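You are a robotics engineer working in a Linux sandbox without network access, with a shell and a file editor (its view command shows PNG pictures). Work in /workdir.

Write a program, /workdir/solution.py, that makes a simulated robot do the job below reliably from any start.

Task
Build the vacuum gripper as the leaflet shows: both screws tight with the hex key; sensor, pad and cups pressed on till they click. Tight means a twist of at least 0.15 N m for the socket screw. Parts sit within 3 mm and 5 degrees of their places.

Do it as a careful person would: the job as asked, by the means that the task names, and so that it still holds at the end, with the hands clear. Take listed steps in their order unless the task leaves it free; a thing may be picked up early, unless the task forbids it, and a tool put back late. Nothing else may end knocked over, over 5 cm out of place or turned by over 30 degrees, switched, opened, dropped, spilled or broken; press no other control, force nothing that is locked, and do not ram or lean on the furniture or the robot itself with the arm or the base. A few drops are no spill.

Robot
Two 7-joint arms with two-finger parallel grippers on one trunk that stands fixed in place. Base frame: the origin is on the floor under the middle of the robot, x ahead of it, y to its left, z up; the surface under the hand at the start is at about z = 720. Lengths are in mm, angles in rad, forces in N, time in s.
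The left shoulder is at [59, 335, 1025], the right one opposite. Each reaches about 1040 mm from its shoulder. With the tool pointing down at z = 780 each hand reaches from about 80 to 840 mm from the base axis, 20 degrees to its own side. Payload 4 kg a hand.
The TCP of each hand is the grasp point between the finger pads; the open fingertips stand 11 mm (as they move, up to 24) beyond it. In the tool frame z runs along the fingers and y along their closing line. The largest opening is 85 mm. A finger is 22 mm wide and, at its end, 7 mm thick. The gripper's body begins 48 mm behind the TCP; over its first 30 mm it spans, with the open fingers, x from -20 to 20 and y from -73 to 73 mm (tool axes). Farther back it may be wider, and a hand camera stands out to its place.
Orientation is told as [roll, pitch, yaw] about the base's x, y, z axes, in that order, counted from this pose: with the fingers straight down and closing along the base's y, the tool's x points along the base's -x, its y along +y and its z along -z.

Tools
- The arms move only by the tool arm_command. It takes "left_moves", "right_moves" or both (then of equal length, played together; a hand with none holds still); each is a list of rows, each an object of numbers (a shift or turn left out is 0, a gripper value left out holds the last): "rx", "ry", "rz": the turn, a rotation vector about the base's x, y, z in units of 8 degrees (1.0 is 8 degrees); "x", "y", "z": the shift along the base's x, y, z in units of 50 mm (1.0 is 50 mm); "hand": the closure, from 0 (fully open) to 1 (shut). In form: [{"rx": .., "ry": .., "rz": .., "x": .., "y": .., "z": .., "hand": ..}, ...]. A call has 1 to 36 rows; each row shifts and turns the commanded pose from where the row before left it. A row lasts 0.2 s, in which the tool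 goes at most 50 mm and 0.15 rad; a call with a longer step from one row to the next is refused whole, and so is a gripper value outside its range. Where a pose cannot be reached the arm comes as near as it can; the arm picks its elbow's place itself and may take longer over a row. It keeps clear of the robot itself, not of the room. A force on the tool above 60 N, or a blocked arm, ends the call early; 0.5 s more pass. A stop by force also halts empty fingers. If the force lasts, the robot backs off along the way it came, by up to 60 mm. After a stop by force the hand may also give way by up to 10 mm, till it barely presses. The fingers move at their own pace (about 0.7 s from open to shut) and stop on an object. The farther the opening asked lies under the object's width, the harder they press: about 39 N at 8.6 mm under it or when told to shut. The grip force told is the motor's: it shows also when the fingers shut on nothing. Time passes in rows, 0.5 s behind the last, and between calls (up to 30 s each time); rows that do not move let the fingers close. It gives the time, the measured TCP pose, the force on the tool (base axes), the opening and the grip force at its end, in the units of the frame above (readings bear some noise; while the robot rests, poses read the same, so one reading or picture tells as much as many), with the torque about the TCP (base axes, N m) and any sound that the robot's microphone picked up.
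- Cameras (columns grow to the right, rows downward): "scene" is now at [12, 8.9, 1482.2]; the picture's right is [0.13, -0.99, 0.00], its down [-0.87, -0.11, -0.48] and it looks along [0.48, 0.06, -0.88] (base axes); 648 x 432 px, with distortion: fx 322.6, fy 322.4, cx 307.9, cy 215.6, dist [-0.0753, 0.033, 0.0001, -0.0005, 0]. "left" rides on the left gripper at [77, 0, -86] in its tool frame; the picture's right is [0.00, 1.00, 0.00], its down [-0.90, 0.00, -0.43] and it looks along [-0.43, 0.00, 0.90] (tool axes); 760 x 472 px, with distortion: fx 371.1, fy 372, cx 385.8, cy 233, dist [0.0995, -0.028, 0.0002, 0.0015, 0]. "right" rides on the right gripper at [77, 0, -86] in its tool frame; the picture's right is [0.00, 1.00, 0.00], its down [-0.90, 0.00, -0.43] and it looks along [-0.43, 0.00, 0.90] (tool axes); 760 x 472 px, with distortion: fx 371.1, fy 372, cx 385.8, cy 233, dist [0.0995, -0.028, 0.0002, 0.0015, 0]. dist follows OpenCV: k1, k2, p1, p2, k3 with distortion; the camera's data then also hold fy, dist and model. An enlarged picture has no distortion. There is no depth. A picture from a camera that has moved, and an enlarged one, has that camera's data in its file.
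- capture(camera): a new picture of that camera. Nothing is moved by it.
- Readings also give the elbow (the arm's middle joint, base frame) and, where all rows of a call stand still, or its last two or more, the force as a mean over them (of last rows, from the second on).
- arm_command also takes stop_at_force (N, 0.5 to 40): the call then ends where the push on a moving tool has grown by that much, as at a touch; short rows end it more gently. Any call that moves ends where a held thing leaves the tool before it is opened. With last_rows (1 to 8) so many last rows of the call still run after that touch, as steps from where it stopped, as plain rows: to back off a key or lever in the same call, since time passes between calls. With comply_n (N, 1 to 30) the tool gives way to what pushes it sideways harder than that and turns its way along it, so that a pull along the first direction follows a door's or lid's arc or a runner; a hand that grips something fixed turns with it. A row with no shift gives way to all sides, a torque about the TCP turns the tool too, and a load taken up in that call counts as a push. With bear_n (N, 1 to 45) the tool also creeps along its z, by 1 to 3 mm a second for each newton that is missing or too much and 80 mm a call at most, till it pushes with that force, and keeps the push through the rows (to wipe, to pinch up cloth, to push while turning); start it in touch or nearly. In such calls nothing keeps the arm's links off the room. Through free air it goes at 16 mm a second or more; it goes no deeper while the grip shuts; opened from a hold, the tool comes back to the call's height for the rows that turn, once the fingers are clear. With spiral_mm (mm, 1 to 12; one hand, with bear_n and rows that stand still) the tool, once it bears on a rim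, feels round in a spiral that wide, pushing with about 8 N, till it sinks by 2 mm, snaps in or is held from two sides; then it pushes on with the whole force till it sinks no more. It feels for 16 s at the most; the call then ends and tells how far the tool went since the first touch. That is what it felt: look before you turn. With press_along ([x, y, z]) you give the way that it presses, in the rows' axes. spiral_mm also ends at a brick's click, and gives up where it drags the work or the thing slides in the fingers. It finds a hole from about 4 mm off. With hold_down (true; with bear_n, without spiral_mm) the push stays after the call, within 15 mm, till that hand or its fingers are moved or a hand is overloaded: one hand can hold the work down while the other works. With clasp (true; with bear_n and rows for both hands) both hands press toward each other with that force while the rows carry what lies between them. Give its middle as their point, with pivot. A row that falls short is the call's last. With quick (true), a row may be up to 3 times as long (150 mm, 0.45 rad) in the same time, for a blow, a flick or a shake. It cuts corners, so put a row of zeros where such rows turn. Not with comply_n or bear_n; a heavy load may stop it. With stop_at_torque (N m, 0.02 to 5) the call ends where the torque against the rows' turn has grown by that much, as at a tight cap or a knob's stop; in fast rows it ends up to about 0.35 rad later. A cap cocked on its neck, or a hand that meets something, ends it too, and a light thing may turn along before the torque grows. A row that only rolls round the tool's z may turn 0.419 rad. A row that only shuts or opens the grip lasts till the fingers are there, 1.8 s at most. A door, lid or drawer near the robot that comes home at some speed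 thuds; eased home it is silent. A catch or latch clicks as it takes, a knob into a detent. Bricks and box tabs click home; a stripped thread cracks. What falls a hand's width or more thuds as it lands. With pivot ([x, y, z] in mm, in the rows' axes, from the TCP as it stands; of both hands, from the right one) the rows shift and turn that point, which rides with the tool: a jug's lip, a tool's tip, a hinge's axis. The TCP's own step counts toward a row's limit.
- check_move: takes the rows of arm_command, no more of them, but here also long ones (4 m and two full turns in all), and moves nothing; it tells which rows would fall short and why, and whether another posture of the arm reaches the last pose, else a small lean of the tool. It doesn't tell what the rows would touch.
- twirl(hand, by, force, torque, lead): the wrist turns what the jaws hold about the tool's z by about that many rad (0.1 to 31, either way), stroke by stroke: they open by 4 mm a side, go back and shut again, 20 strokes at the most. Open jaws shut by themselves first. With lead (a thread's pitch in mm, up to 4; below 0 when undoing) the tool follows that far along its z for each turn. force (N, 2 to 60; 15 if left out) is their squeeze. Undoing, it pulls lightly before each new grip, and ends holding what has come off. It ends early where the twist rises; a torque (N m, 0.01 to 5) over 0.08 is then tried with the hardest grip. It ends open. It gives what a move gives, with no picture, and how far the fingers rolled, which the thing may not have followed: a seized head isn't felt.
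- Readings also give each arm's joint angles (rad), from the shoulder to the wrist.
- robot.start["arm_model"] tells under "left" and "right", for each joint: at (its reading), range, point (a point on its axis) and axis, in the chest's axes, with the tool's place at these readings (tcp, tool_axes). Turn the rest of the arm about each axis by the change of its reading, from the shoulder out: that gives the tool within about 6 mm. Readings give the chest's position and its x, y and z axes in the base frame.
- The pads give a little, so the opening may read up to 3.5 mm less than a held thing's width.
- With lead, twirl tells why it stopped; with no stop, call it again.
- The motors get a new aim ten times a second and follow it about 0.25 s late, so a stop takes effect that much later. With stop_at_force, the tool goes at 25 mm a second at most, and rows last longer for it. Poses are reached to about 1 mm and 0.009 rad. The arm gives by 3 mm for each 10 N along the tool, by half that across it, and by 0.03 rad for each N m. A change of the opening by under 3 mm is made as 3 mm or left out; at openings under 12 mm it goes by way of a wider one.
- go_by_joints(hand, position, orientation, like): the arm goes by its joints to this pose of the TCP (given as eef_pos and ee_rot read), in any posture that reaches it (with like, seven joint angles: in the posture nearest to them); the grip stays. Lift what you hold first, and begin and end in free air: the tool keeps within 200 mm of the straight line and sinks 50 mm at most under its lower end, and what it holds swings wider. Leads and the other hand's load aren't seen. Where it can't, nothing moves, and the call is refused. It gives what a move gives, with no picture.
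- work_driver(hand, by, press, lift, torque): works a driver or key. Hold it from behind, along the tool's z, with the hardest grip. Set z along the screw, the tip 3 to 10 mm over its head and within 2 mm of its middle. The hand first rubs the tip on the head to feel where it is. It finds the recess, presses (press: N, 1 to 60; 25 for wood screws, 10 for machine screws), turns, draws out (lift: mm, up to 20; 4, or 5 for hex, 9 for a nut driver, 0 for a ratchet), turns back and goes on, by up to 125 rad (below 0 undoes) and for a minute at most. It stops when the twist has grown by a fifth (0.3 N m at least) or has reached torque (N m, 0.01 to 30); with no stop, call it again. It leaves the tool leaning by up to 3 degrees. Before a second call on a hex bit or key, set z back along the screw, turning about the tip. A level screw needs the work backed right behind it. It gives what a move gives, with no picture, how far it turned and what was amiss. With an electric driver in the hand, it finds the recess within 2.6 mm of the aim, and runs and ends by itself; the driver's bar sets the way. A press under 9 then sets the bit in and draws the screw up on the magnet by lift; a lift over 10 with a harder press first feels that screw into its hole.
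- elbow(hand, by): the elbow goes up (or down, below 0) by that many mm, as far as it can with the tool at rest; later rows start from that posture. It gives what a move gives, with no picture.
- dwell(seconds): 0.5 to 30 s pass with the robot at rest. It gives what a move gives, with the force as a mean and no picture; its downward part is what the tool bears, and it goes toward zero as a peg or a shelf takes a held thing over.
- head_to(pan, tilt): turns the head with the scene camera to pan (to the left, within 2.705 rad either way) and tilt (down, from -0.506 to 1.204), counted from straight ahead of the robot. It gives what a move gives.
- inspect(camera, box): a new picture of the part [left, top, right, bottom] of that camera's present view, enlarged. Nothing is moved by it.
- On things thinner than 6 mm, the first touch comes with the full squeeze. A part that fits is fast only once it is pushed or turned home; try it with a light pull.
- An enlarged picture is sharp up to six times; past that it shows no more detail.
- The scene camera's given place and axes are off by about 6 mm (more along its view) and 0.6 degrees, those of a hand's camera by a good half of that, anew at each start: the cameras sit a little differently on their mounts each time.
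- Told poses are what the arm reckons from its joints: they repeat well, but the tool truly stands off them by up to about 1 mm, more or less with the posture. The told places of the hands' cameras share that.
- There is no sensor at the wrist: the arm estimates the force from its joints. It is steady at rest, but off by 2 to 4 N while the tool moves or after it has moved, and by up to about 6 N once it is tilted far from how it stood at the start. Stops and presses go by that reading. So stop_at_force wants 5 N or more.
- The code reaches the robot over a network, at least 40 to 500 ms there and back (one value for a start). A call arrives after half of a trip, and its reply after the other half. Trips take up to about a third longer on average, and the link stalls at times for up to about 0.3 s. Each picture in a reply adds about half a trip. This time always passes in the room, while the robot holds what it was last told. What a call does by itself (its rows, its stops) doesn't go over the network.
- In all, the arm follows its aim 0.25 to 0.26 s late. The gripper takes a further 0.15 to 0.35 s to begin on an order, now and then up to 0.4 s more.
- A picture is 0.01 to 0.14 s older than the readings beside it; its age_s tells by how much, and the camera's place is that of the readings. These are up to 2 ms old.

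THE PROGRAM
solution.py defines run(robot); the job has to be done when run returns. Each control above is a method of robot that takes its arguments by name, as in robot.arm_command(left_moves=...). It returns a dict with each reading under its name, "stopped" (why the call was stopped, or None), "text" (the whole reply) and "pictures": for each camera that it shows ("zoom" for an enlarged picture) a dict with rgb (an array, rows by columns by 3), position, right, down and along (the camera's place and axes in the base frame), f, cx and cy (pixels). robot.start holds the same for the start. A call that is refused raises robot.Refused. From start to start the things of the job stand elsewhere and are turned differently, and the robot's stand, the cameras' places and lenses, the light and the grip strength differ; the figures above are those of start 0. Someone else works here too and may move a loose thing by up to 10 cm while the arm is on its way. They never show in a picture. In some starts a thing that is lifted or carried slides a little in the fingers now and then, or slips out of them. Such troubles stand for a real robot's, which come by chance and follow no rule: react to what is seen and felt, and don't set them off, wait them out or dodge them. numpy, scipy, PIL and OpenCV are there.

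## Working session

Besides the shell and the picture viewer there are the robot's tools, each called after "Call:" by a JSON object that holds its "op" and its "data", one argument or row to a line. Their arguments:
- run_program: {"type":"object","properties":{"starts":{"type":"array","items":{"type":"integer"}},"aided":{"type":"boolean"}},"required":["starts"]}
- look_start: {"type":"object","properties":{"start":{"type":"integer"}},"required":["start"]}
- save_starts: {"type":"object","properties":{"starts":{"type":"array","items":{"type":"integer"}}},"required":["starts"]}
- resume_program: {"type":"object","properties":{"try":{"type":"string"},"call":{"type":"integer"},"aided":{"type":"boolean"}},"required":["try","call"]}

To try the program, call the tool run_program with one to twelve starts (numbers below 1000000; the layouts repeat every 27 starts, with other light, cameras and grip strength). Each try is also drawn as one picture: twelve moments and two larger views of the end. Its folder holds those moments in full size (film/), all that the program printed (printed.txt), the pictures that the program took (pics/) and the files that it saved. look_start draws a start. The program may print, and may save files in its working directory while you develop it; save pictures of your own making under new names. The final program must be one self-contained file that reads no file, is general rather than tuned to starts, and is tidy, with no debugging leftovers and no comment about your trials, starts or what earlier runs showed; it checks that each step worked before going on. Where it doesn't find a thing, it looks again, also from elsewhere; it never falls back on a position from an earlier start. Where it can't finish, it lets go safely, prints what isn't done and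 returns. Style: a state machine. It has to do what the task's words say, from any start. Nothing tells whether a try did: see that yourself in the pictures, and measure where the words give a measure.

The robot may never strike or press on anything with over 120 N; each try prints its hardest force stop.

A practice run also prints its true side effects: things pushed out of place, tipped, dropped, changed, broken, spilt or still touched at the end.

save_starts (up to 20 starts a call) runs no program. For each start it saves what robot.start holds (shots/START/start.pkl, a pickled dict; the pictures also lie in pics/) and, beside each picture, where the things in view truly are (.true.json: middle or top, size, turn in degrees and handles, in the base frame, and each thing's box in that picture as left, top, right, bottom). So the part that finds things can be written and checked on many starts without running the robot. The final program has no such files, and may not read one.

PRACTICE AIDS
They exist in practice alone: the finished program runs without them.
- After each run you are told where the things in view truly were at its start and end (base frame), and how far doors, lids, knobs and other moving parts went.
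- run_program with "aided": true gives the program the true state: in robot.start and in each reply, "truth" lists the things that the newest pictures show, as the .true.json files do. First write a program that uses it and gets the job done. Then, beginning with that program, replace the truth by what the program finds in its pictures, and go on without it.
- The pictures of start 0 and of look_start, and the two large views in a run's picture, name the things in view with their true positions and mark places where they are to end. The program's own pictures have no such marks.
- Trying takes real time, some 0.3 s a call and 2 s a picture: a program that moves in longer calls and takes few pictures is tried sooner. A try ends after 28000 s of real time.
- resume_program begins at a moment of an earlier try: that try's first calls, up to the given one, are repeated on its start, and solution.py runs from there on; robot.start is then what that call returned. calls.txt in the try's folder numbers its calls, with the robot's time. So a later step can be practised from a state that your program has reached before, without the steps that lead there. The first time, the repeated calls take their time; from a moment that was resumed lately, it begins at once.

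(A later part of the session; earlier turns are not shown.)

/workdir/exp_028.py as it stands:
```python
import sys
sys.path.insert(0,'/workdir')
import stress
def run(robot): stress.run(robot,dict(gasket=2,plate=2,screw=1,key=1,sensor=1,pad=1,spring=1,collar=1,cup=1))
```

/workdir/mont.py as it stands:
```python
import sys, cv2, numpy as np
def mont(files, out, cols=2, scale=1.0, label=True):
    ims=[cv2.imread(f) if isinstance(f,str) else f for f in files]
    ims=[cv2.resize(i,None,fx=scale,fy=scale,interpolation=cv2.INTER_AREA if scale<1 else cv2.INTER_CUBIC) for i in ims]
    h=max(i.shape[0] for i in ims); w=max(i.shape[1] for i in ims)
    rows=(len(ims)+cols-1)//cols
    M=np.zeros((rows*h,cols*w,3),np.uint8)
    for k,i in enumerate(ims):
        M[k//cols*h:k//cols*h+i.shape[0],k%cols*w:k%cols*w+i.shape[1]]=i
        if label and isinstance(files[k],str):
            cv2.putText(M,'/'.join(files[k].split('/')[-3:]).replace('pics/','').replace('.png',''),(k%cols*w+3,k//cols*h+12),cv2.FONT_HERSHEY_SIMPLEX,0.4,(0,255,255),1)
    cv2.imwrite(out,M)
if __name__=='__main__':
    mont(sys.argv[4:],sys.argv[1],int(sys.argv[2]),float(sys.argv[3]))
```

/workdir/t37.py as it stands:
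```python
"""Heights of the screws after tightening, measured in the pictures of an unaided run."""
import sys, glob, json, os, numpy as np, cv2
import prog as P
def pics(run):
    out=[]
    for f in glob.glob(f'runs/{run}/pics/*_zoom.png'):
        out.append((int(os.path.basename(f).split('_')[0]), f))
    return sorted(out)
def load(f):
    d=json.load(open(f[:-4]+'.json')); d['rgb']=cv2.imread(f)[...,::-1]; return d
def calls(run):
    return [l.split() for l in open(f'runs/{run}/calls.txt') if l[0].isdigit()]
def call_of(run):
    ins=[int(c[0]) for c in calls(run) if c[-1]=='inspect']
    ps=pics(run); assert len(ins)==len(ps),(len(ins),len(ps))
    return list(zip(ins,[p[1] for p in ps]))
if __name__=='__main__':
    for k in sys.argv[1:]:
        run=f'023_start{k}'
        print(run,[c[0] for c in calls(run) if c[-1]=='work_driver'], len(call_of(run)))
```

```bash
cd /workdir && cp solution.py exp_028.py && cp solution_027.py solution.py; for s in 3 5 6 10 17 19 21 24; do echo "== $s"; n=$(grep -n " DROP " runs/028_start$s/log.txt | tail -1 | cut -d: -f1); tail -n +$n runs/028_start$s/log.txt | grep -E "DROP|PRINT| seen |locate" | sed -E 's/ +/ /g; s/cpu[0-9.]+//' | cut -c1-135 | awk '{k=$3 $4 $5 $6 $NF; if($3=="locate" && $NF=="None"){c++} else {if(c)print "   ("c" locate -> None)"; c=0; print}}' | head -14; done
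```

```text
== 3
1961 4144.7 DROP collar <558.9 32.7 879.7 t180@-140 y-32> row 7/10
1962 4146.1 PRINT insert: forced drop of collar
   (1 locate -> None)
1983 4171 seen collar: 0.97[576. 23.] 
1989 4179.0 locate L collar [575.5 23.4 725. ] -> <575.7 23.6 720.0 t0@-149 y0> err[-7.3 0.6 -5. ] tilt133 
2004 4198 seen collar: 0.35[759. 74.] 0.16[ 593. -126.] 
   (3 locate -> None)
2056 4278 seen collar: 
2065 4288 seen collar: 0.05[ 599. -135.] 
2163 4422 seen collar: 0.24[764. 72.] 
2251 4549 seen collar: 0.67[760. 67.] 0.18[ 592. -125.] 0.11[ 591. -137.] 
   (2 locate -> None)
2352 4696 seen collar: 0.56[762. 70.] 0.03[ 595. -137.] 
   (1 locate -> None)
== 5
1084 2676.7 DROP spring <578.4 210.7 879.9 t180@8 y-14> row 11/15
1085 2678.3 PRINT insert: forced drop of spring
   (1 locate -> None)
1106 2716 seen spring: 0.56[741. 182.] 0.41[506. -54.] 0.36[ 540. -133.] 0.32[634. 134.] 0.30[ 618. -103.] 0.25[670. -54.] 0.23[ 534. -
   (4 locate -> None)
1150 2809 seen spring: 0.81[619. 61.] 0.78[741. 183.] 0.56[597. 72.] 0.55[628. 107.] 0.51[587. 82.] 0.49[556. 28.] 0.45[539. -51.] 0.44
   (5 locate -> None)
1222 2953 seen spring: 0.52[537. 190.] 0.34[ 535. -136.] 0.32[ 504. -106.] 0.30[ 550. -106.] 0.25[696. -53.] 0.21[578. 16.] 0.20[ 530. 
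   (3 locate -> None)
1257 3024 seen spring: 0.74[546. 118.] 0.73[632. 30.] 0.71[602. 66.] 0.67[736. 180.] 0.55[654. 16.] 0.49[546. 19.] 0.48[616. 72.] 0.46[
1263 3037.1 locate L spring [546.3 118.1 788.5] -> <549.5 118.2 777.0 t22@160 y1> err[-98.3 -0.8 -0.6] tilt0 
1272 3053.0 locate L spring [632.1 29.7 784. ] -> <643.5 22.4 777.4 t12@-70 y1> err[-1. 0.8 0.2] tilt0 
   (2 locate -> None)
1381 3244 seen spring: 0.74[742. 188.] 0.67[531. 187.] 0.59[603. 188.] 0.45[572. 369.] 0.44[520. 356.] 0.33[759. 260.] 0.33[ 603. -281.
== 6
1542 3058.6 DROP cup <451.8 -27.3 920.6 t180@0 y50> row 6/15
1543 3060.0 PRINT insert: forced drop of cup
   (1 locate -> None)
1561 3085 seen cup: 0.79[ 534. -165.] 
1567 3092.6 locate R cup [ 534.2 -165. 728.7] -> <530.7 -154.9 728.9 t81@-72 y15> err[ 0.6 -0.7 1.4] tilt81 
1576 3106 seen cup: 
   (1 locate -> None)
1656 3213 seen cup: 
1671 3236 seen cup: 0.00[780. -81.] 
1750 3348 seen cup: 0.48[787. -84.] 
   (1 locate -> None)
1845 3489 seen cup: 0.49[779. -76.] 
   (1 locate -> None)
1937 3621 seen cup: 0.52[782. -72.] 
== 10
1379 2639.1 DROP spring <523.0 62.3 857.1 t117@-50 y-51> row 23/24
1380 2640.2 PRINT insert: forced drop of spring
1392 2658.6 locate R spring [536.6 45.9 732. ] spring[536.6 45.9 732. ] -> <516.0 54.2 727.0 t90@-23 y67> err[2.3 0. 0. ] tilt90 
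1399 2674.0 PRINT pick: something is in the way of the fingers at the spring
1409 2687.1 locate R spring [523.3 51. 727. ] spring[523.3 51. 727. ] -> <527.7 48.3 727.0 t90@153 y63> err[-0.4 0.9 0. ] tilt90 
1433 2730.1 locate L cup [404.4 40.7 732.8] cup[404.4 40.7 732.8] -> <410.7 30.8 728.4 t81@121 y24> err[-0. 0.8 0.9] tilt80 
   (1 locate -> None)
1473 2792 seen spring: 0.63[ 600. -112.] 0.22[ 612. -186.] 0.19[ 535. -186.] 0.18[ 610. -156.] 
   (1 locate -> None)
1496 2840 seen spring: 0.83[638. -32.] 0.59[648. 122.] 0.59[554. 63.] 0.58[580. 140.] 0.58[603. 15.] 0.53[564. 81.] 0.47[566. 116.] 0.4
   (2 locate -> None)
1514 2862.9 locate L spring [553.7 63.4 784.9] -> <550.9 69.9 778.4 t20@172 y1> err[2.2 0.3 0.9] tilt180 
   (1 locate -> None)
1602 2972 seen spring: 0.52[ 505. -113.] 0.48[ 547. -158.] 0.43[ 601. -319.] 0.43[562. -33.] 0.40[691. 340.] 0.36[707. 158.] 0.36[ 907.
== 17
1448 3015.3 DROP collar <601.6 -110.0 879.9 t180@153 y24> row 9/13
1449 3016.7 PRINT insert: forced drop of collar
   (1 locate -> None)
1470 3044 seen collar: 0.95[584. -44.] 
1476 3052.5 locate R collar [584.1 -43.5 726.3] -> <584.6 -44.2 719.3 t2@154 y0> err[-120.5 -59.1 -0.7] tilt180 
1516 3134.8 PRINT push: the collar cannot be got at
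1522 3158.4 locate R collar [704. 14.8 725. ] collar[704. 14.8 725. ] -> <704.0 14.6 720.0 t0@-7 y0> err[-1. -0.4 0. ] tilt180 
1522 3158.4 PRINT push: the collar cannot be got at
1528 3185.1 locate R collar [704. 14.6 725. ] collar[704. 14.6 725. ] -> <704.0 14.7 720.0 t0@-74 y0> err[-1. -0.3 0. ] tilt180 
1528 3185.1 PRINT push: the collar cannot be got at
1534 3209.8 locate R collar [704. 14.7 725. ] collar[704. 14.7 725. ] -> <704.3 14.6 720.0 t0@-87 y-0> err[-0.7 -0.4 0. ] tilt180 
1534 3209.8 PRINT push: the collar cannot be got at
1540 3236.6 locate R collar [704.3 14.6 725. ] collar[704.3 14.6 725. ] -> <704.1 14.7 720.0 t0@-65 y-0> err[-0.9 -0.3 0. ] tilt180 
1540 3236.6 PRINT push: the collar cannot be got at
== 19
 412 664.0 DROP gasket <679.3 -148.6 840.1 t174@16 y92> row 3/6
 413 665.3 PRINT insert: forced drop of gasket
   (1 locate -> None)
431 712 seen gasket: 0.15[739. -91.] 
443 728 seen gasket: 
   (1 locate -> None)
467 780 seen gasket: 0.00[742. -95.] 
477 793 seen gasket: 
553 889 seen gasket: 0.21[740. -88.] 
642 1030 seen gasket: 0.16[ 666. -485.] 0.07[ 663. -508.] 
   (1 locate -> None)
733 1216 seen gasket: 0.47[ 675. -484.] 0.27[ 684. -504.] 0.19[ 657. -497.] 
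   (3 locate -> None)
846 1479 seen gasket: 0.76[735. -98.] 0.40[ 671. -489.] 0.06[ 693. -495.] 
== 21
1775 3312.6 DROP cup <544.8 -48.4 879.3 t140@-117 y-21> row 13/26
1776 3313.8 PRINT insert: forced drop of cup
   (1 locate -> None)
1798 3339 seen cup: 0.85[454. 14.] 
1804 3346.1 locate R cup [453.6 13.8 729.8] -> <463.4 9.0 729.1 t81@152 y50> err[-0.7 0.4 1.5] tilt81 
1816 3363 seen cup: 0.00[ 766. -112.] 
   (1 locate -> None)
1877 3437 seen cup: 0.00[ 765. -113.] 
1892 3456 seen cup: 0.00[ 766. -112.] 
1974 3555 seen cup: 0.57[ 761. -113.] 0.00[ 770. -124.] 
   (1 locate -> None)
2063 3668 seen cup: 0.57[ 760. -130.] 0.06[ 764. -119.] 
   (1 locate -> None)
2165 3789 seen cup: 0.79[ 759. -133.] 0.55[ 761. -120.] 0.47[755. -81.] 
== 24
 475 829.8 DROP screw <476.9 -27.7 910.4 t146@-101 y6> row 14/27
 476 831.1 PRINT insert: forced drop of screw
   (1 locate -> None)
497 866 seen screw: 0.54[552. -98.] 0.42[662. -64.] 0.40[630. 1.] 0.24[568. 63.] 
 504 875.8 locate R screw [552. -98.1 732.6] -> <543.2 -96.2 722.4 t65@-48 y21> err[ 0.3 -0.4 -0.3] tilt65 
 532 925.4 !! pick Trouble the screw is not seen where it was
 532 925.4 !! pick Trouble the screw is not seen where it was
 532 925.4 PRINT pick: the screw is not seen where it was
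   (1 locate -> None)
551 962 seen screw: 0.59[663. -66.] 0.49[566. -23.] 0.44[630. 37.] 0.39[612. -20.] 0.34[630. -20.] 
   (4 locate -> None)
597 1056 seen screw: 0.65[661. -72.] 0.42[575. -19.] 0.38[591. -40.] 0.38[604. -19.] 0.32[561. -26.] 0.30[630. 27.] 0.28[625. -17.] 0.2
   (5 locate -> None)
645 1150 seen screw: 0.51[662. -62.] 0.47[ 582. -292.] 0.35[641. -9.] 0.29[612. -31.] 0.25[559. -33.] 0.22[630. 26.] 
```

```bash
cd /workdir && cat > t49.py <<'EOF'
import cv2,glob
from mont import mont
ims=[]
for s in (3,5,6,10,17,19,21,24):
    im=cv2.imread(f'runs/028_start{s}/film.png')[600:,:640][90:330,130:510]; im=cv2.resize(im,None,fx=1.1,fy=1.1); cv2.putText(im,str(s),(5,30),0,1,(0,255,255),2); ims.append(im)
mont(ims,'v/b.png',4,1)
EOF
python3 t49.py; cat rv.py
```

```text
"""Reload pictures of a run as views."""
import glob,pickle,os,re,json,numpy as np,cv2,prog as P,dev
def job_at(run,n):
    f=[f for f in sorted(glob.glob(f'runs/{run}/ck*.pkl')) if int(f[-8:-4])<=n][-1]
    return dev.upgrade(dev.restore(f)[2])
def view(run,n,shrink=1,job=None):
    job=job or job_at(run,n); p=pickle.load(open(f'runs/{run}/p{n:04d}.pkl','rb'))
    f=sorted(glob.glob(f'runs/{run}/pics/*zoom.png'),key=lambda f:int(os.path.basename(f).split('_')[0]))[sorted(glob.glob(f'runs/{run}/p[0-9]*.pkl')).index(f'runs/{run}/p{n:04d}.pkl')]
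    p['rgb']=cv2.imread(f)[...,::-1]
    h=job.left if p['camera']=='left' else job.right; tp,tR,op=p['tool'][0]; tool=P.Pose(tp,tR)
    v=P.View(p,h.camera.error,[s.moved(tool) for s in P.hand_solids(round(op))[:8]],shrink,h.camera.table); v.n=n; v.tool=tool; v.opening=op
    return v
```

```bash
cd /workdir && cmp solution.py solution_027.py && echo same_as_027; wc -l solution.py src/*.py; diff <(cat src/*.py) solution_027.py | head -120; ls runs | tail -30; df -h . | tail -1
```

```text
same_as_027
  2337 solution.py
   169 src/a_geometry.py
    59 src/b_hand.py
   140 src/c_shapes.py
   189 src/d_arm.py
   116 src/e_view.py
   154 src/f_fit.py
   156 src/g_kinds.py
   162 src/h_bench.py
   340 src/i_plan.py
    52 src/j_seats.py
   451 src/k_hand.py
   364 src/l_job.py
  4689 total
891,895d890
< def propped(tilts, tilt_step, yaw_step):
<     """For each tilt, the orientations of a flat thing that leans so much toward any side."""
<     return [[lean @ yaw for lean in attitudes([tilt], tilt_step) for yaw in yaws(yaw_step)] for tilt in tilts]
< 
< 
906,908c901,902
<     lies: sets of orientations to try, the likelier set first; leans: further sets for a thorough look.
<     patch: the least and the most area (mm2) of its colour. grain: the size (mm) of specks that do not count.
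<     proof: the share of its edges that a true sighting shows at least.
---
>     lies: sets of orientations to try, the likelier set first. patch: the least and the most
>     area (mm2) of its colour. proof: the share of its edges that a true sighting shows at least.
911,913c905,906
<     def __init__(self, name, shape, colour, lies, patch, grain, proof, tint_edges=4.0, round_=True, leans=()):
<         self.name, self.shape, self.colour, self.grain = name, shape, colour, grain
<         self.lies, self.leans = lies, list(leans)
---
>     def __init__(self, name, shape, colour, lies, patch, grain, proof, tint_edges=4.0, round_=True):
>         self.name, self.shape, self.colour, self.lies, self.grain = name, shape, colour, lies, grain
925,926c918,919
<     Kind("plate", PLATE, brass, [yaws(0.07)], (120, 900), 9, 0.3, 0.0, False, propped([0.3, 0.6], 0.3, 0.1)),
<     Kind("gasket", GASKET, green, [yaws(0.08)], (1800, 9000), 8, 0.45, 4.0, False, propped([0.4, 0.8, 1.2], 0.4, 0.15)),
---
>     Kind("plate", PLATE, brass, [yaws(0.07)], (120, 900), 9, 0.3, 0.0, False),
>     Kind("gasket", GASKET, green, [yaws(0.08)], (1800, 9000), 8, 0.45, round_=False),
947,954c940
< def raised(shape, lies, place, views, bench):
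<     """The place, moved toward the cameras if a thing that rests in one of these orientations has its middle higher."""
<     least = -(np.array(lies)[:, 2] @ (shape.skin - shape.middle).T).min(1).max()
<     way = np.mean([view.pose.p for view in views], 0) - place
<     return place + way / way[2] * max(bench.floor_under(place) + least - place[2], 0)
< 
< 
< def recognise(kind, views, place, bench, *but, quick=False, thorough=True):
---
> def recognise(kind, views, place, bench, *but, quick=False):
958,960c944,945
<     for lies in kind.lies + kind.leans * thorough:
<         middle = raised(shape, lies, place, views, bench)
<         for _, pose in guesses(shape, shots, middle, lies, *((30, 14) if kind.big else (12, 9)))[:2 if quick else 5]:
---
>     for lies in kind.lies:
>         for _, pose in guesses(shape, shots, place, lies, *((30, 14) if kind.big else (12, 9)))[:2 if quick else 5]:
1138c1123
<                 pose, value = recognise(kind, [view], place, bench, quick=True, thorough=thorough)
---
>                 pose, value = recognise(kind, [view], place, bench, quick=True)
024_start999025
025_start19
025_start3
025_start5
025_start8
026_start8
027_start11098
027_start111298
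027_start144699
027_start178099
027_start211503
027_start244905
027_start278306
027_start311707
027_start345107
027_start378508
027_start44498
027_start77898
028_start10
028_start14
028_start17
028_start19
028_start2
028_start21
028_start24
028_start3
028_start5
028_start6
028_start7
028_start9
/dev/vda        252G   14G   68G  18% /
```

```bash
cd /workdir; cat rv.py; cat t41.py; cat lg
```

```text
dev.py (trace->log.txt, o*.jpg overlays, ck*.pkl checkpoints for resume; touch KEEP to save raw pictures) + prog.py (execs src); solution.py = thin wrapper while developing
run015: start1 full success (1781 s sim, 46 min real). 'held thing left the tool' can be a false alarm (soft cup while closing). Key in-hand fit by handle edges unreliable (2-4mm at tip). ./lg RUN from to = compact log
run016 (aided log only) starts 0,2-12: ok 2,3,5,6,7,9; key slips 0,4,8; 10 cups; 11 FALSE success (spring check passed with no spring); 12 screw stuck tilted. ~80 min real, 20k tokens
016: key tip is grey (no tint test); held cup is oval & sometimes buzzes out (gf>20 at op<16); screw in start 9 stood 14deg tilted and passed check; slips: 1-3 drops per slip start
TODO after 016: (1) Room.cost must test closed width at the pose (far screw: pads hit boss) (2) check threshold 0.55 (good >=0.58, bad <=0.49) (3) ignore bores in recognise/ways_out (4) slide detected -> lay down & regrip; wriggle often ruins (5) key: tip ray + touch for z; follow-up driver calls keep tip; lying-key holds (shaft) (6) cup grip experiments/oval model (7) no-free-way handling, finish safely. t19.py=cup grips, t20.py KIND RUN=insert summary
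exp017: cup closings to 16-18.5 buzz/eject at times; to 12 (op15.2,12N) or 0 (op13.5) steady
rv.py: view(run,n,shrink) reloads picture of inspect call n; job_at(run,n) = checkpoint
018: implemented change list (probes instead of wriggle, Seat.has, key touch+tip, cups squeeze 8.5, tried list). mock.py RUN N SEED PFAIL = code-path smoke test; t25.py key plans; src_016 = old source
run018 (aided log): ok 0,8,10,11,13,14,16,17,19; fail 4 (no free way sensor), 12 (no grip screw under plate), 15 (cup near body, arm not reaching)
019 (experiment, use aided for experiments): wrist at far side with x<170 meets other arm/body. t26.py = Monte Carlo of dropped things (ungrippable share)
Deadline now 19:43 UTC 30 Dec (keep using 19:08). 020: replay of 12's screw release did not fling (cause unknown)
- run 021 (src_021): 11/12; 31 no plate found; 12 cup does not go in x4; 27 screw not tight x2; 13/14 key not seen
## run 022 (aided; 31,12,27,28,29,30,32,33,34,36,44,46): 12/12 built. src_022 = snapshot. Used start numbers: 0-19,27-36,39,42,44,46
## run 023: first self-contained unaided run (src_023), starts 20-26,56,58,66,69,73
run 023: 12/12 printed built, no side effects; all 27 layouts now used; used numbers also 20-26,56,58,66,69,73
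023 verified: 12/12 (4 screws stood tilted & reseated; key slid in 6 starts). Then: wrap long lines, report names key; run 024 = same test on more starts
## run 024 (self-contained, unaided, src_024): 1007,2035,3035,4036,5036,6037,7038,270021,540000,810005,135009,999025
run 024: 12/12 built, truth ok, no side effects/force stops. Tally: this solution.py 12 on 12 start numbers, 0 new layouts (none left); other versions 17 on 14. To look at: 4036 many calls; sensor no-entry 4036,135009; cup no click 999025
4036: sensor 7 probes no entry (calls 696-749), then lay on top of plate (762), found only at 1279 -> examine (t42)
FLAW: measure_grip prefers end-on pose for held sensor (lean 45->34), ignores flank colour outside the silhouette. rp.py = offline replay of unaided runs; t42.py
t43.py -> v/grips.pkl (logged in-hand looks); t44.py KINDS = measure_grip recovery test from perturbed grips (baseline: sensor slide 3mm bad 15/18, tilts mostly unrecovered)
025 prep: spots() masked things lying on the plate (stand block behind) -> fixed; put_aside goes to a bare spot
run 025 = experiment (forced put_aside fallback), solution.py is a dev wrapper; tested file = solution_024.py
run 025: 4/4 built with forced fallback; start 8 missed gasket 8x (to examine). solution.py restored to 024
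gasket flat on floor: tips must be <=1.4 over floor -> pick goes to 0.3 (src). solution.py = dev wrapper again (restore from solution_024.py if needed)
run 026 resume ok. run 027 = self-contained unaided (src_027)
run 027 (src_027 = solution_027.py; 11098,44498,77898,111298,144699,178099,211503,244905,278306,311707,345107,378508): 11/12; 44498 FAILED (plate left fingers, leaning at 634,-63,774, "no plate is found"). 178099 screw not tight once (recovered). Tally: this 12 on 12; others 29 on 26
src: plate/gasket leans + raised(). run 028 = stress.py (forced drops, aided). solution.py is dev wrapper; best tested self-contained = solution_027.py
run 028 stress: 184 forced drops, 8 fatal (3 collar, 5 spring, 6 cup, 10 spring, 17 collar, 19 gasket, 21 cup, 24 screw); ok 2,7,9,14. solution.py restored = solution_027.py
"""Reload pictures of a run as views."""
import glob,pickle,os,re,json,numpy as np,cv2,prog as P,dev
def job_at(run,n):
    f=[f for f in sorted(glob.glob(f'runs/{run}/ck*.pkl')) if int(f[-8:-4])<=n][-1]
    return dev.upgrade(dev.restore(f)[2])
def view(run,n,shrink=1,job=None):
    job=job or job_at(run,n); p=pickle.load(open(f'runs/{run}/p{n:04d}.pkl','rb'))
    f=sorted(glob.glob(f'runs/{run}/pics/*zoom.png'),key=lambda f:int(os.path.basename(f).split('_')[0]))[sorted(glob.glob(f'runs/{run}/p[0-9]*.pkl')).index(f'runs/{run}/p{n:04d}.pkl')]
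    p['rgb']=cv2.imread(f)[...,::-1]
    h=job.left if p['camera']=='left' else job.right; tp,tR,op=p['tool'][0]; tool=P.Pose(tp,tR)
    v=P.View(p,h.camera.error,[s.moved(tool) for s in P.hand_solids(round(op))[:8]],shrink,h.camera.table); v.n=n; v.tool=tool; v.opening=op
    return v
"""After the last driver call: best measure of each screw head's height; and the last check picture."""
import sys, numpy as np, cv2
from t37 import *
from mont import mont
STANDS={1007:(595,-30),2035:(595,20),3035:(645,-80),4036:(595,20),5036:(595,-30),6037:(645,-80),7038:(595,-30),270021:(645,-130),540000:(645,-30),810005:(595,70),135009:(645,-30),999025:(645,-30)}
ims=[]
for k,(x,y) in STANDS.items():
    run=f'024_start{k}'
    last=max(int(c[0]) for c in calls(run) if c[-1]=='work_driver')
    best=[(0,None)]*2; L=call_of(run)
    for n,f in L:
        if n<last: continue
        d=json.load(open(f[:-4]+'.json')); plate=P.Pose((x,y,720+P.PLATE_LEVEL)); c=plate(P.UP*15)
        if not 130<473/d['f']*np.linalg.norm(c-d['position'])<215: continue
        v=P.View(load(f))
        if not v.inside(v.project(c),60): continue
        sh=P.Shot(v,c,100)
        g=P.guesses(P.PLATE,[sh],plate(P.PLATE.middle),[np.eye(3)],14,0)[0][1]
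        pl,share,_=P.fit(P.PLATE,g,[sh],[3]+P.SPANS,[3,3,3,.02,.02,.02])
        if share<0.3: continue
        sh=P.Shot(v,c,30,screens=[s.moved(pl) for s in P.PLATE.solids])
        for i,seat in enumerate(P.SCREW_SEATS):
            if best[i][0]>0.8: continue
            hs=np.arange(-2,9.1,1)
            sc=[P.fit(P.SCREW,seat.pose(pl)+P.UP*(h-P.SCREW_TRAVEL),[sh],[0.7,0.5],[.3,.3,0,0,0,0])[1] for h in hs]
            best[i]=max(best[i],(round(float(max(sc)),2),float(hs[np.argmax(sc)])),key=lambda b:b[0])
        if min(b[0] for b in best)>0.8: break
    print(k,'(share, head over plate) far/near:',best,flush=True)
    im=cv2.imread(L[-2][1]); im=np.uint8(255*(im/255.)**0.8); cv2.putText(im,str(k),(5,35),0,1.2,(0,255,255),3); ims.append(im)
mont(ims,'v/a.png',4,0.5)
#!/bin/bash
# lg run from to [width]
awk -v a=$2 -v b=$3 '$1>=a && $1<=b' runs/$1/log.txt | grep -v -E " go | = |will_be_shut_in|\[\] -> \[|let_go|measure_work|   \. \[| recognise | sightings |  hover |  pick | choose | recover |!! " | sed -E 's/ +/ /g; s/(plan|unblock) \[left right\] /\1 /; s/ \[\[<.*\]\] / .. /' | awk '{k=$3 $4 $5; if(k!=p || $3!="plan")print; p=k}' | cut -c1-${4:-150}
```

```bash
cd /workdir && cat src/e_view.py src/f_fit.py
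```

```text
# ---------------------------------------------------------------------------------------------
# Pictures
# ---------------------------------------------------------------------------------------------

def camera_pose(picture):
    return Pose(picture["position"], np.array([picture["right"], picture["down"], picture["along"]]).T)


def misplacement(error):
    """The pose that a vector of three shifts and three turns (at a lever of 200 mm) stands for."""
    return Pose(error[:3], turn(error[3:] / 200))


class View:
    """A picture without distortion, with its camera and the hand's solids.

    table is the table's colour as this camera shows it; all colours are judged against it.
    """

    def __init__(self, picture, error=np.zeros(6), hand=(), shrink=1, table=np.full(3, 100.0)):
        rgb = cv2.resize(np.float32(picture["rgb"]), None, fx=1 / shrink, fy=1 / shrink, interpolation=cv2.INTER_AREA)
        self.f = picture["f"] / shrink
        self.centre = (np.array([picture["cx"], picture["cy"]]) + 0.5) / shrink - 0.5
        self.size = np.array(rgb.shape[1::-1])
        self.told = camera_pose(picture)
        self.pose = self.told @ misplacement(error)
        self.hand = list(hand)
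        soft, table = cv2.GaussianBlur(rgb, (0, 0), 0.8), np.float32(table)
        self.colours = soft[::4, ::4].copy()
        self.tone = np.sqrt(soft * 100 / table[1] + 4)
        red, self.light, blue = cv2.split(np.log(soft + 6) - np.log(table + 6))
        self.redness, self.blueness = red - self.light, blue - self.light

    def project(self, points):
        c = self.pose.local(points)
        return c[..., :2] / np.maximum(c[..., 2:], 1) * self.f + self.centre

    def rays(self, pixels):
        flat = (np.asarray(pixels, float) - self.centre) / self.f
        return unit(np.concatenate([flat, np.ones_like(flat[..., :1])], -1) @ self.pose.R.T)

    def on_level(self, pixels, z):
        rays = self.rays(pixels)
        return self.pose.p + rays * (z - self.pose.p[2]) / rays[..., 2:]

    def scale(self, point):
        """Pixels per mm at this point."""
        return self.f / self.pose.local(point)[2]

    def inside(self, pixels, border=3):
        return ((pixels > border) & (pixels < self.size - 1 - border)).all(-1)

    def cover(self, solids, grow=0.0):
        """The mask of the pixels on which these solids lie."""
        mask = np.zeros(self.light.shape, np.uint8)
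        for solid in solids:
            corners = solid.corners(grow)
            if self.pose.local(corners)[:, 2].min() < 20:
                corners = Solid(solid.pose, solid.half + grow, solid.round).skin(15)
                corners = corners[self.pose.local(corners)[:, 2] > 20]
            if len(corners):
                cv2.fillConvexPoly(mask, cv2.convexHull(np.int32(self.project(corners) * 4)), 1, shift=2)
        return mask > 0


def sample(image, pixels):
    """The image's values at a two-dimensional array of pixel places."""
    return cv2.remap(image, np.float32(pixels), None, cv2.INTER_LINEAR, borderMode=cv2.BORDER_REPLICATE)


class Camera:
    """The camera of one hand; error is how it sits off its told place, table is the table's colour in it."""

    def __init__(self, arm):
        picture = arm.robot.start["pictures"][arm.name]
        self.arm = arm
        self.mount = arm.pose.inverse() @ camera_pose(picture)
        self.f, self.centre = picture["f"], np.array([picture["cx"], picture["cy"]])
        self.size = np.array(picture["rgb"].shape[1::-1])
        self.error, self.table = np.zeros(6), np.full(3, 100.0)

    def shoot(self, point, field, shrink=1):
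        """An enlarged picture that is centred on the point and about field mm high there."""
        self.arm.rest()
        tool = self.arm.pose
        c = (tool @ self.mount @ misplacement(self.error)).local(point)
        flat = c[:2] / c[2]
        middle = self.centre + self.f * flat * (1 + 0.1 * flat @ flat)
        half = self.size / 2 * np.clip(self.f * field / c[2] / self.size[1], 1 / 6, 1)
        middle = np.clip(middle, half, self.size - half)
        reply = self.arm.robot.inspect(camera=self.arm.name, box=[int(x) for x in (*middle - half, *middle + half)])
        hand = [s.moved(tool) for s in hand_solids(round(self.arm.opening))[:8]]
        return View(reply["pictures"]["zoom"], self.error, hand, shrink, self.table)

    def vantages(self, point, sights, distance):
        """For each line of sight, the best tool pose to look at the point from, and its cost."""
        lean, twist = (a.ravel() for a in np.meshgrid(np.arange(-0.1, 0.65, 0.1), np.arange(-1.8, 1.81, 0.3)))
        R = self.arm.leaning(point, lean, twist)
        turned = Rotation.from_matrix(R @ self.arm.pose.R.T).magnitude()
        found = []
        for sight in sights:
            p = point - distance * sight - R @ self.mount.p
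            c = sight @ (R @ self.mount.R)
            right, down = c[:, 0] / c[:, 2], c[:, 1] / c[:, 2]
            cost = (self.arm.strain(p, R) + (right / 0.4) ** 4 + ((down + 0.18) / 0.2) ** 4 + 0.5 * turned
                    + np.linalg.norm(p - self.arm.pose.p, axis=1) / 500)
            best = cost.argmin()
            found.append((cost[best], Pose(p[best], R[best])))
        return found


def sight_lines(slant, count=12):
    """Lines of sight that slant from straight down toward all sides."""
    return [np.sin(slant) * heading(a) - np.cos(slant) * UP for a in np.arange(count) * 2 * np.pi / count]


# ---------------------------------------------------------------------------------------------
# Fitting a thing's edges to pictures
# ---------------------------------------------------------------------------------------------

class Shot:
    """A view that is made ready for one thing near a given place.

    tint tells for each pixel how much it looks like that thing; screens are solids that may hide it.
    """

    def __init__(self, view, place, radius, tint=None, screens=(), tint_edges=0.0):
        self.view, self.tint = view, tint
        self.tone = np.dstack([view.tone, tint * tint_edges]).astype(np.float32) if tint_edges else view.tone
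        way = place + np.linspace(0, 1, 30)[:, None] * (view.pose.p - place)
        fingers = [Solid(s.pose, s.half + 0.9, s.round) for s in view.hand]
        screens = [s for s in [*screens, *fingers] if Obstacles([s]).gap(way, radius + 9) < radius + 8]
        self.screens = Obstacles(screens) if screens else None

    def shows(self, points):
        shown = self.view.inside(self.view.project(points))
        return shown & ~self.screens.hide(points, self.view.pose.p) if self.screens else shown

    def edges(self, shape, pose):
        """The shape's edges in the view: points in the room, their pixels, and their normals in the picture."""
        edges = shape.outline(pose.local(self.view.pose.p))
        edges = edges[self.shows(pose(edges[:, :3]))]
        points = pose(edges[:, :3])
        pixels = self.view.project(points)
        along = unit(self.view.project(points + 0.1 * edges[:, 3:6] @ pose.R.T) - pixels)
        return points, pixels, along[:, ::-1] * [-1, 1]

    def tinted(self, shape, pose):
        """How much the picture looks like the thing where its coloured body should show (None if hidden)."""
        points = pose(shape.core)
        points = points[self.shows(points)]
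        return float(sample(self.tint, self.view.project(points)[None]).mean()) if len(points) > 5 else None

    def spill(self, shape, pose):
        """The share of the thing's colour that lies just outside its outline."""
        solids = [solid.moved(pose) for solid in shape.solids]
        near = self.tint * self.view.cover(solids, 4.0)
        return float(near[~self.view.cover(solids, 0.5)].sum() / (near.sum() + 1))


def nearest_edges(tone, pixels, normals, span):
    """For each pixel: how far along its normal the picture's edge lies, and how clear that edge is (0 to 1)."""
    steps = np.arange(-np.ceil(span) - 1.5, np.ceil(span) + 1.6, 0.5)
    across = pixels[:, None] + normals[:, None] * steps[:, None]
    along = (normals[:, ::-1] * [-1, 1])[:, None]
    left, middle, right = (sample(tone, across + k * along) for k in (-1.5, 0, 1.5))
    profile = (left + middle + right) / 3
    slope = np.linalg.norm(profile[:, 2:] - profile[:, :-2], axis=2)
    slant = np.linalg.norm(left - right, axis=2)[:, 1:-1] / 3
    peak = (slope[:, 1:-1] >= slope[:, 2:]) & (slope[:, 1:-1] > slope[:, :-2])
    clear = np.clip(slope - slant, 0, None)[:, 1:-1] * peak
    best = (np.sqrt(clear) * np.exp(-0.5 * (steps[2:-2] / span) ** 2)).argmax(1)
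    row = np.arange(len(best))
    a, b, c = slope[row, best], slope[row, best + 1], slope[row, best + 2]
    offset = steps[best + 2] + 0.5 * np.clip(0.5 * (a - c) / (a - 2 * b + c - 1e-6), -1, 1)
    return offset, np.clip((clear[row, best] - 0.06) / 0.2, 0, 1)


def fit(shape, pose, shots, spans, slack, frame=np.eye(3), error=None):
    """Moves the pose till the shape's edges lie on those in the shots.

    spans: how far (mm) edges are looked for, round by round. slack: how far the pose may be off,
    as three shifts and three turns along the frame's axes. If a camera error is given, it is
    fitted too, in place. Returns the pose, the share of its visible edges that were found, and their number.
    """
    slack = np.r_[slack, [4.0] * 6] if error is not None else np.array(slack, float)
    moved = np.zeros(len(slack))
    found = count = 0
    for span in [*spans, None]:
        middle = pose(shape.middle)
        rows, offsets, weights = [np.zeros((0, len(slack)))], [[]], [[]]
        for shot in shots:
            points, pixels, normals = shot.edges(shape, pose)
            if len(points) == 0:
                continue
            view, scale = shot.view, shot.view.scale(middle)
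            offset, clear = nearest_edges(shot.tone, pixels, normals, max((span or 0.4) * scale, 1.5))
            if span is None:
                found += (clear * (abs(offset) < max(0.4 * scale, 1.0))).sum()
                count += len(points)
                continue
            c = view.pose.local(points)
            n = np.c_[normals, -(normals * c[:, :2]).sum(1) / c[:, 2]] * (view.f / scale) / c[:, 2:]
            room = n @ view.pose.R.T
            columns = [room @ frame, np.cross(points - middle, room) @ frame]
            rows.append(np.hstack(columns + ([] if error is None else [-n, np.cross(n, c) / 200])))
            offsets.append(offset / scale)
            weights.append(clear)
        if span is None:
            return pose, found / max(count, 1), count
        J, r, clear = np.vstack(rows) * slack, np.concatenate(offsets), np.concatenate(weights)
        step = np.zeros(len(slack))
        for _ in range(4):
            w = clear / (1 + ((r - J @ step) / (0.1 + span / 3)) ** 2) / (0.4 + span / 3) ** 2
            step = np.linalg.solve(J.T @ (w[:, None] * J) + np.eye(len(slack)), J.T @ (w * r) - moved)
        moved += step
        step = step * slack
        R = turn(frame @ step[3:6]) @ pose.R
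        pose = Pose(middle + frame @ step[:3] - R @ shape.middle, R)
        if error is not None:
            error += step[6:]
            for shot in shots:
                shot.view.pose = shot.view.told @ misplacement(error)


def edge_directions(tone, blur):
    """Two maps that tell the direction of edges (as a doubled angle), with strong and faint ones alike."""
    gx, gy = cv2.Sobel(tone, cv2.CV_32F, 1, 0, scale=1 / 8), cv2.Sobel(tone, cv2.CV_32F, 0, 1, scale=1 / 8)
    xx, yy, xy = (gx * gx).sum(2), (gy * gy).sum(2), (gx * gy).sum(2)
    return [cv2.GaussianBlur(m / (xx + yy + 0.06), (0, 0), blur) for m in (xx - yy, 2 * xy)]


def guesses(shape, shots, middle, attitudes, radius, height):
    """Tries the shape in each attitude all round the given middle; gives (score, pose), the best first."""
    cell = max(0.7, shape.radius / 45)
    ticks = np.arange(-radius, radius + 0.1, max(cell * 1.3, radius / 16))
    grid = np.stack(np.meshgrid(ticks, ticks, np.arange(-height, height + 0.1, 2.2 * cell)), -1).reshape(-1, 3)
    half = int((shape.radius + 4) / cell)
    wide = half + int(np.hypot(radius * 1.42, height) / cell) + 2
    scores = np.zeros((len(attitudes), len(grid)))
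    for shot in shots:
        view = shot.view
        zoom, centre = view.scale(middle) * cell, view.project(middle)
        patch = centre + zoom * np.stack(np.meshgrid(*[np.arange(-wide, wide + 1)] * 2), -1)
        nearer = np.linalg.norm(middle - view.pose.p) - shape.middle[2]
        shown = shot.shows((view.pose.p + view.rays(patch) * nearer).reshape(-1, 3)).reshape(patch.shape[:2])
        maps = edge_directions(shot.tone, zoom) + ([] if shot.tint is None else [shot.tint])
        maps = [np.float32(sample(m, patch) * shown) for m in maps]
        shifts = ((view.project(middle + grid) - centre) / zoom + wide - half)[:, None]
        for k, R in enumerate(attitudes):
            pose = Pose(middle - R @ shape.middle, R)
            edges = shape.outline(pose.local(view.pose.p))
            pixels = view.project(pose(edges[:, :3]))
            along = unit(view.project(pose(edges[:, :3] + 0.1 * edges[:, 3:6])) - pixels)
            at = tuple(np.clip(np.int32((pixels - centre) / zoom + half + 0.5), 0, 2 * half).T[::-1])
            kernels = np.zeros((3, 2 * half + 1, 2 * half + 1), np.float32)
            np.add.at(kernels[0], at, (along[:, 1] ** 2 - along[:, 0] ** 2) / len(pixels))
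            np.add.at(kernels[1], at, -2 * along[:, 0] * along[:, 1] / len(pixels))
            if shot.tint is not None:
                for solid in shape.coloured:
                    corners = (view.project(pose(solid.corners())) - centre) / zoom + half
                    cv2.fillConvexPoly(kernels[2], cv2.convexHull(np.int32(corners * 4)), 1, shift=2)
                rim = cv2.dilate(kernels[2], np.ones((7, 7))) - kernels[2]
                kernels[2] = 0.6 * (kernels[2] / kernels[2].sum() - rim / rim.sum())
            match = sum(cv2.matchTemplate(m, kernel, cv2.TM_CCORR) for m, kernel in zip(maps, kernels))
            scores[k] += sample(match, shifts)[:, 0] / len(shots)
    best = [(s.max(), Pose(middle + grid[s.argmax()] - R @ shape.middle, R)) for s, R in zip(scores, attitudes)]
    return sorted(best, key=lambda guess: -guess[0])
```

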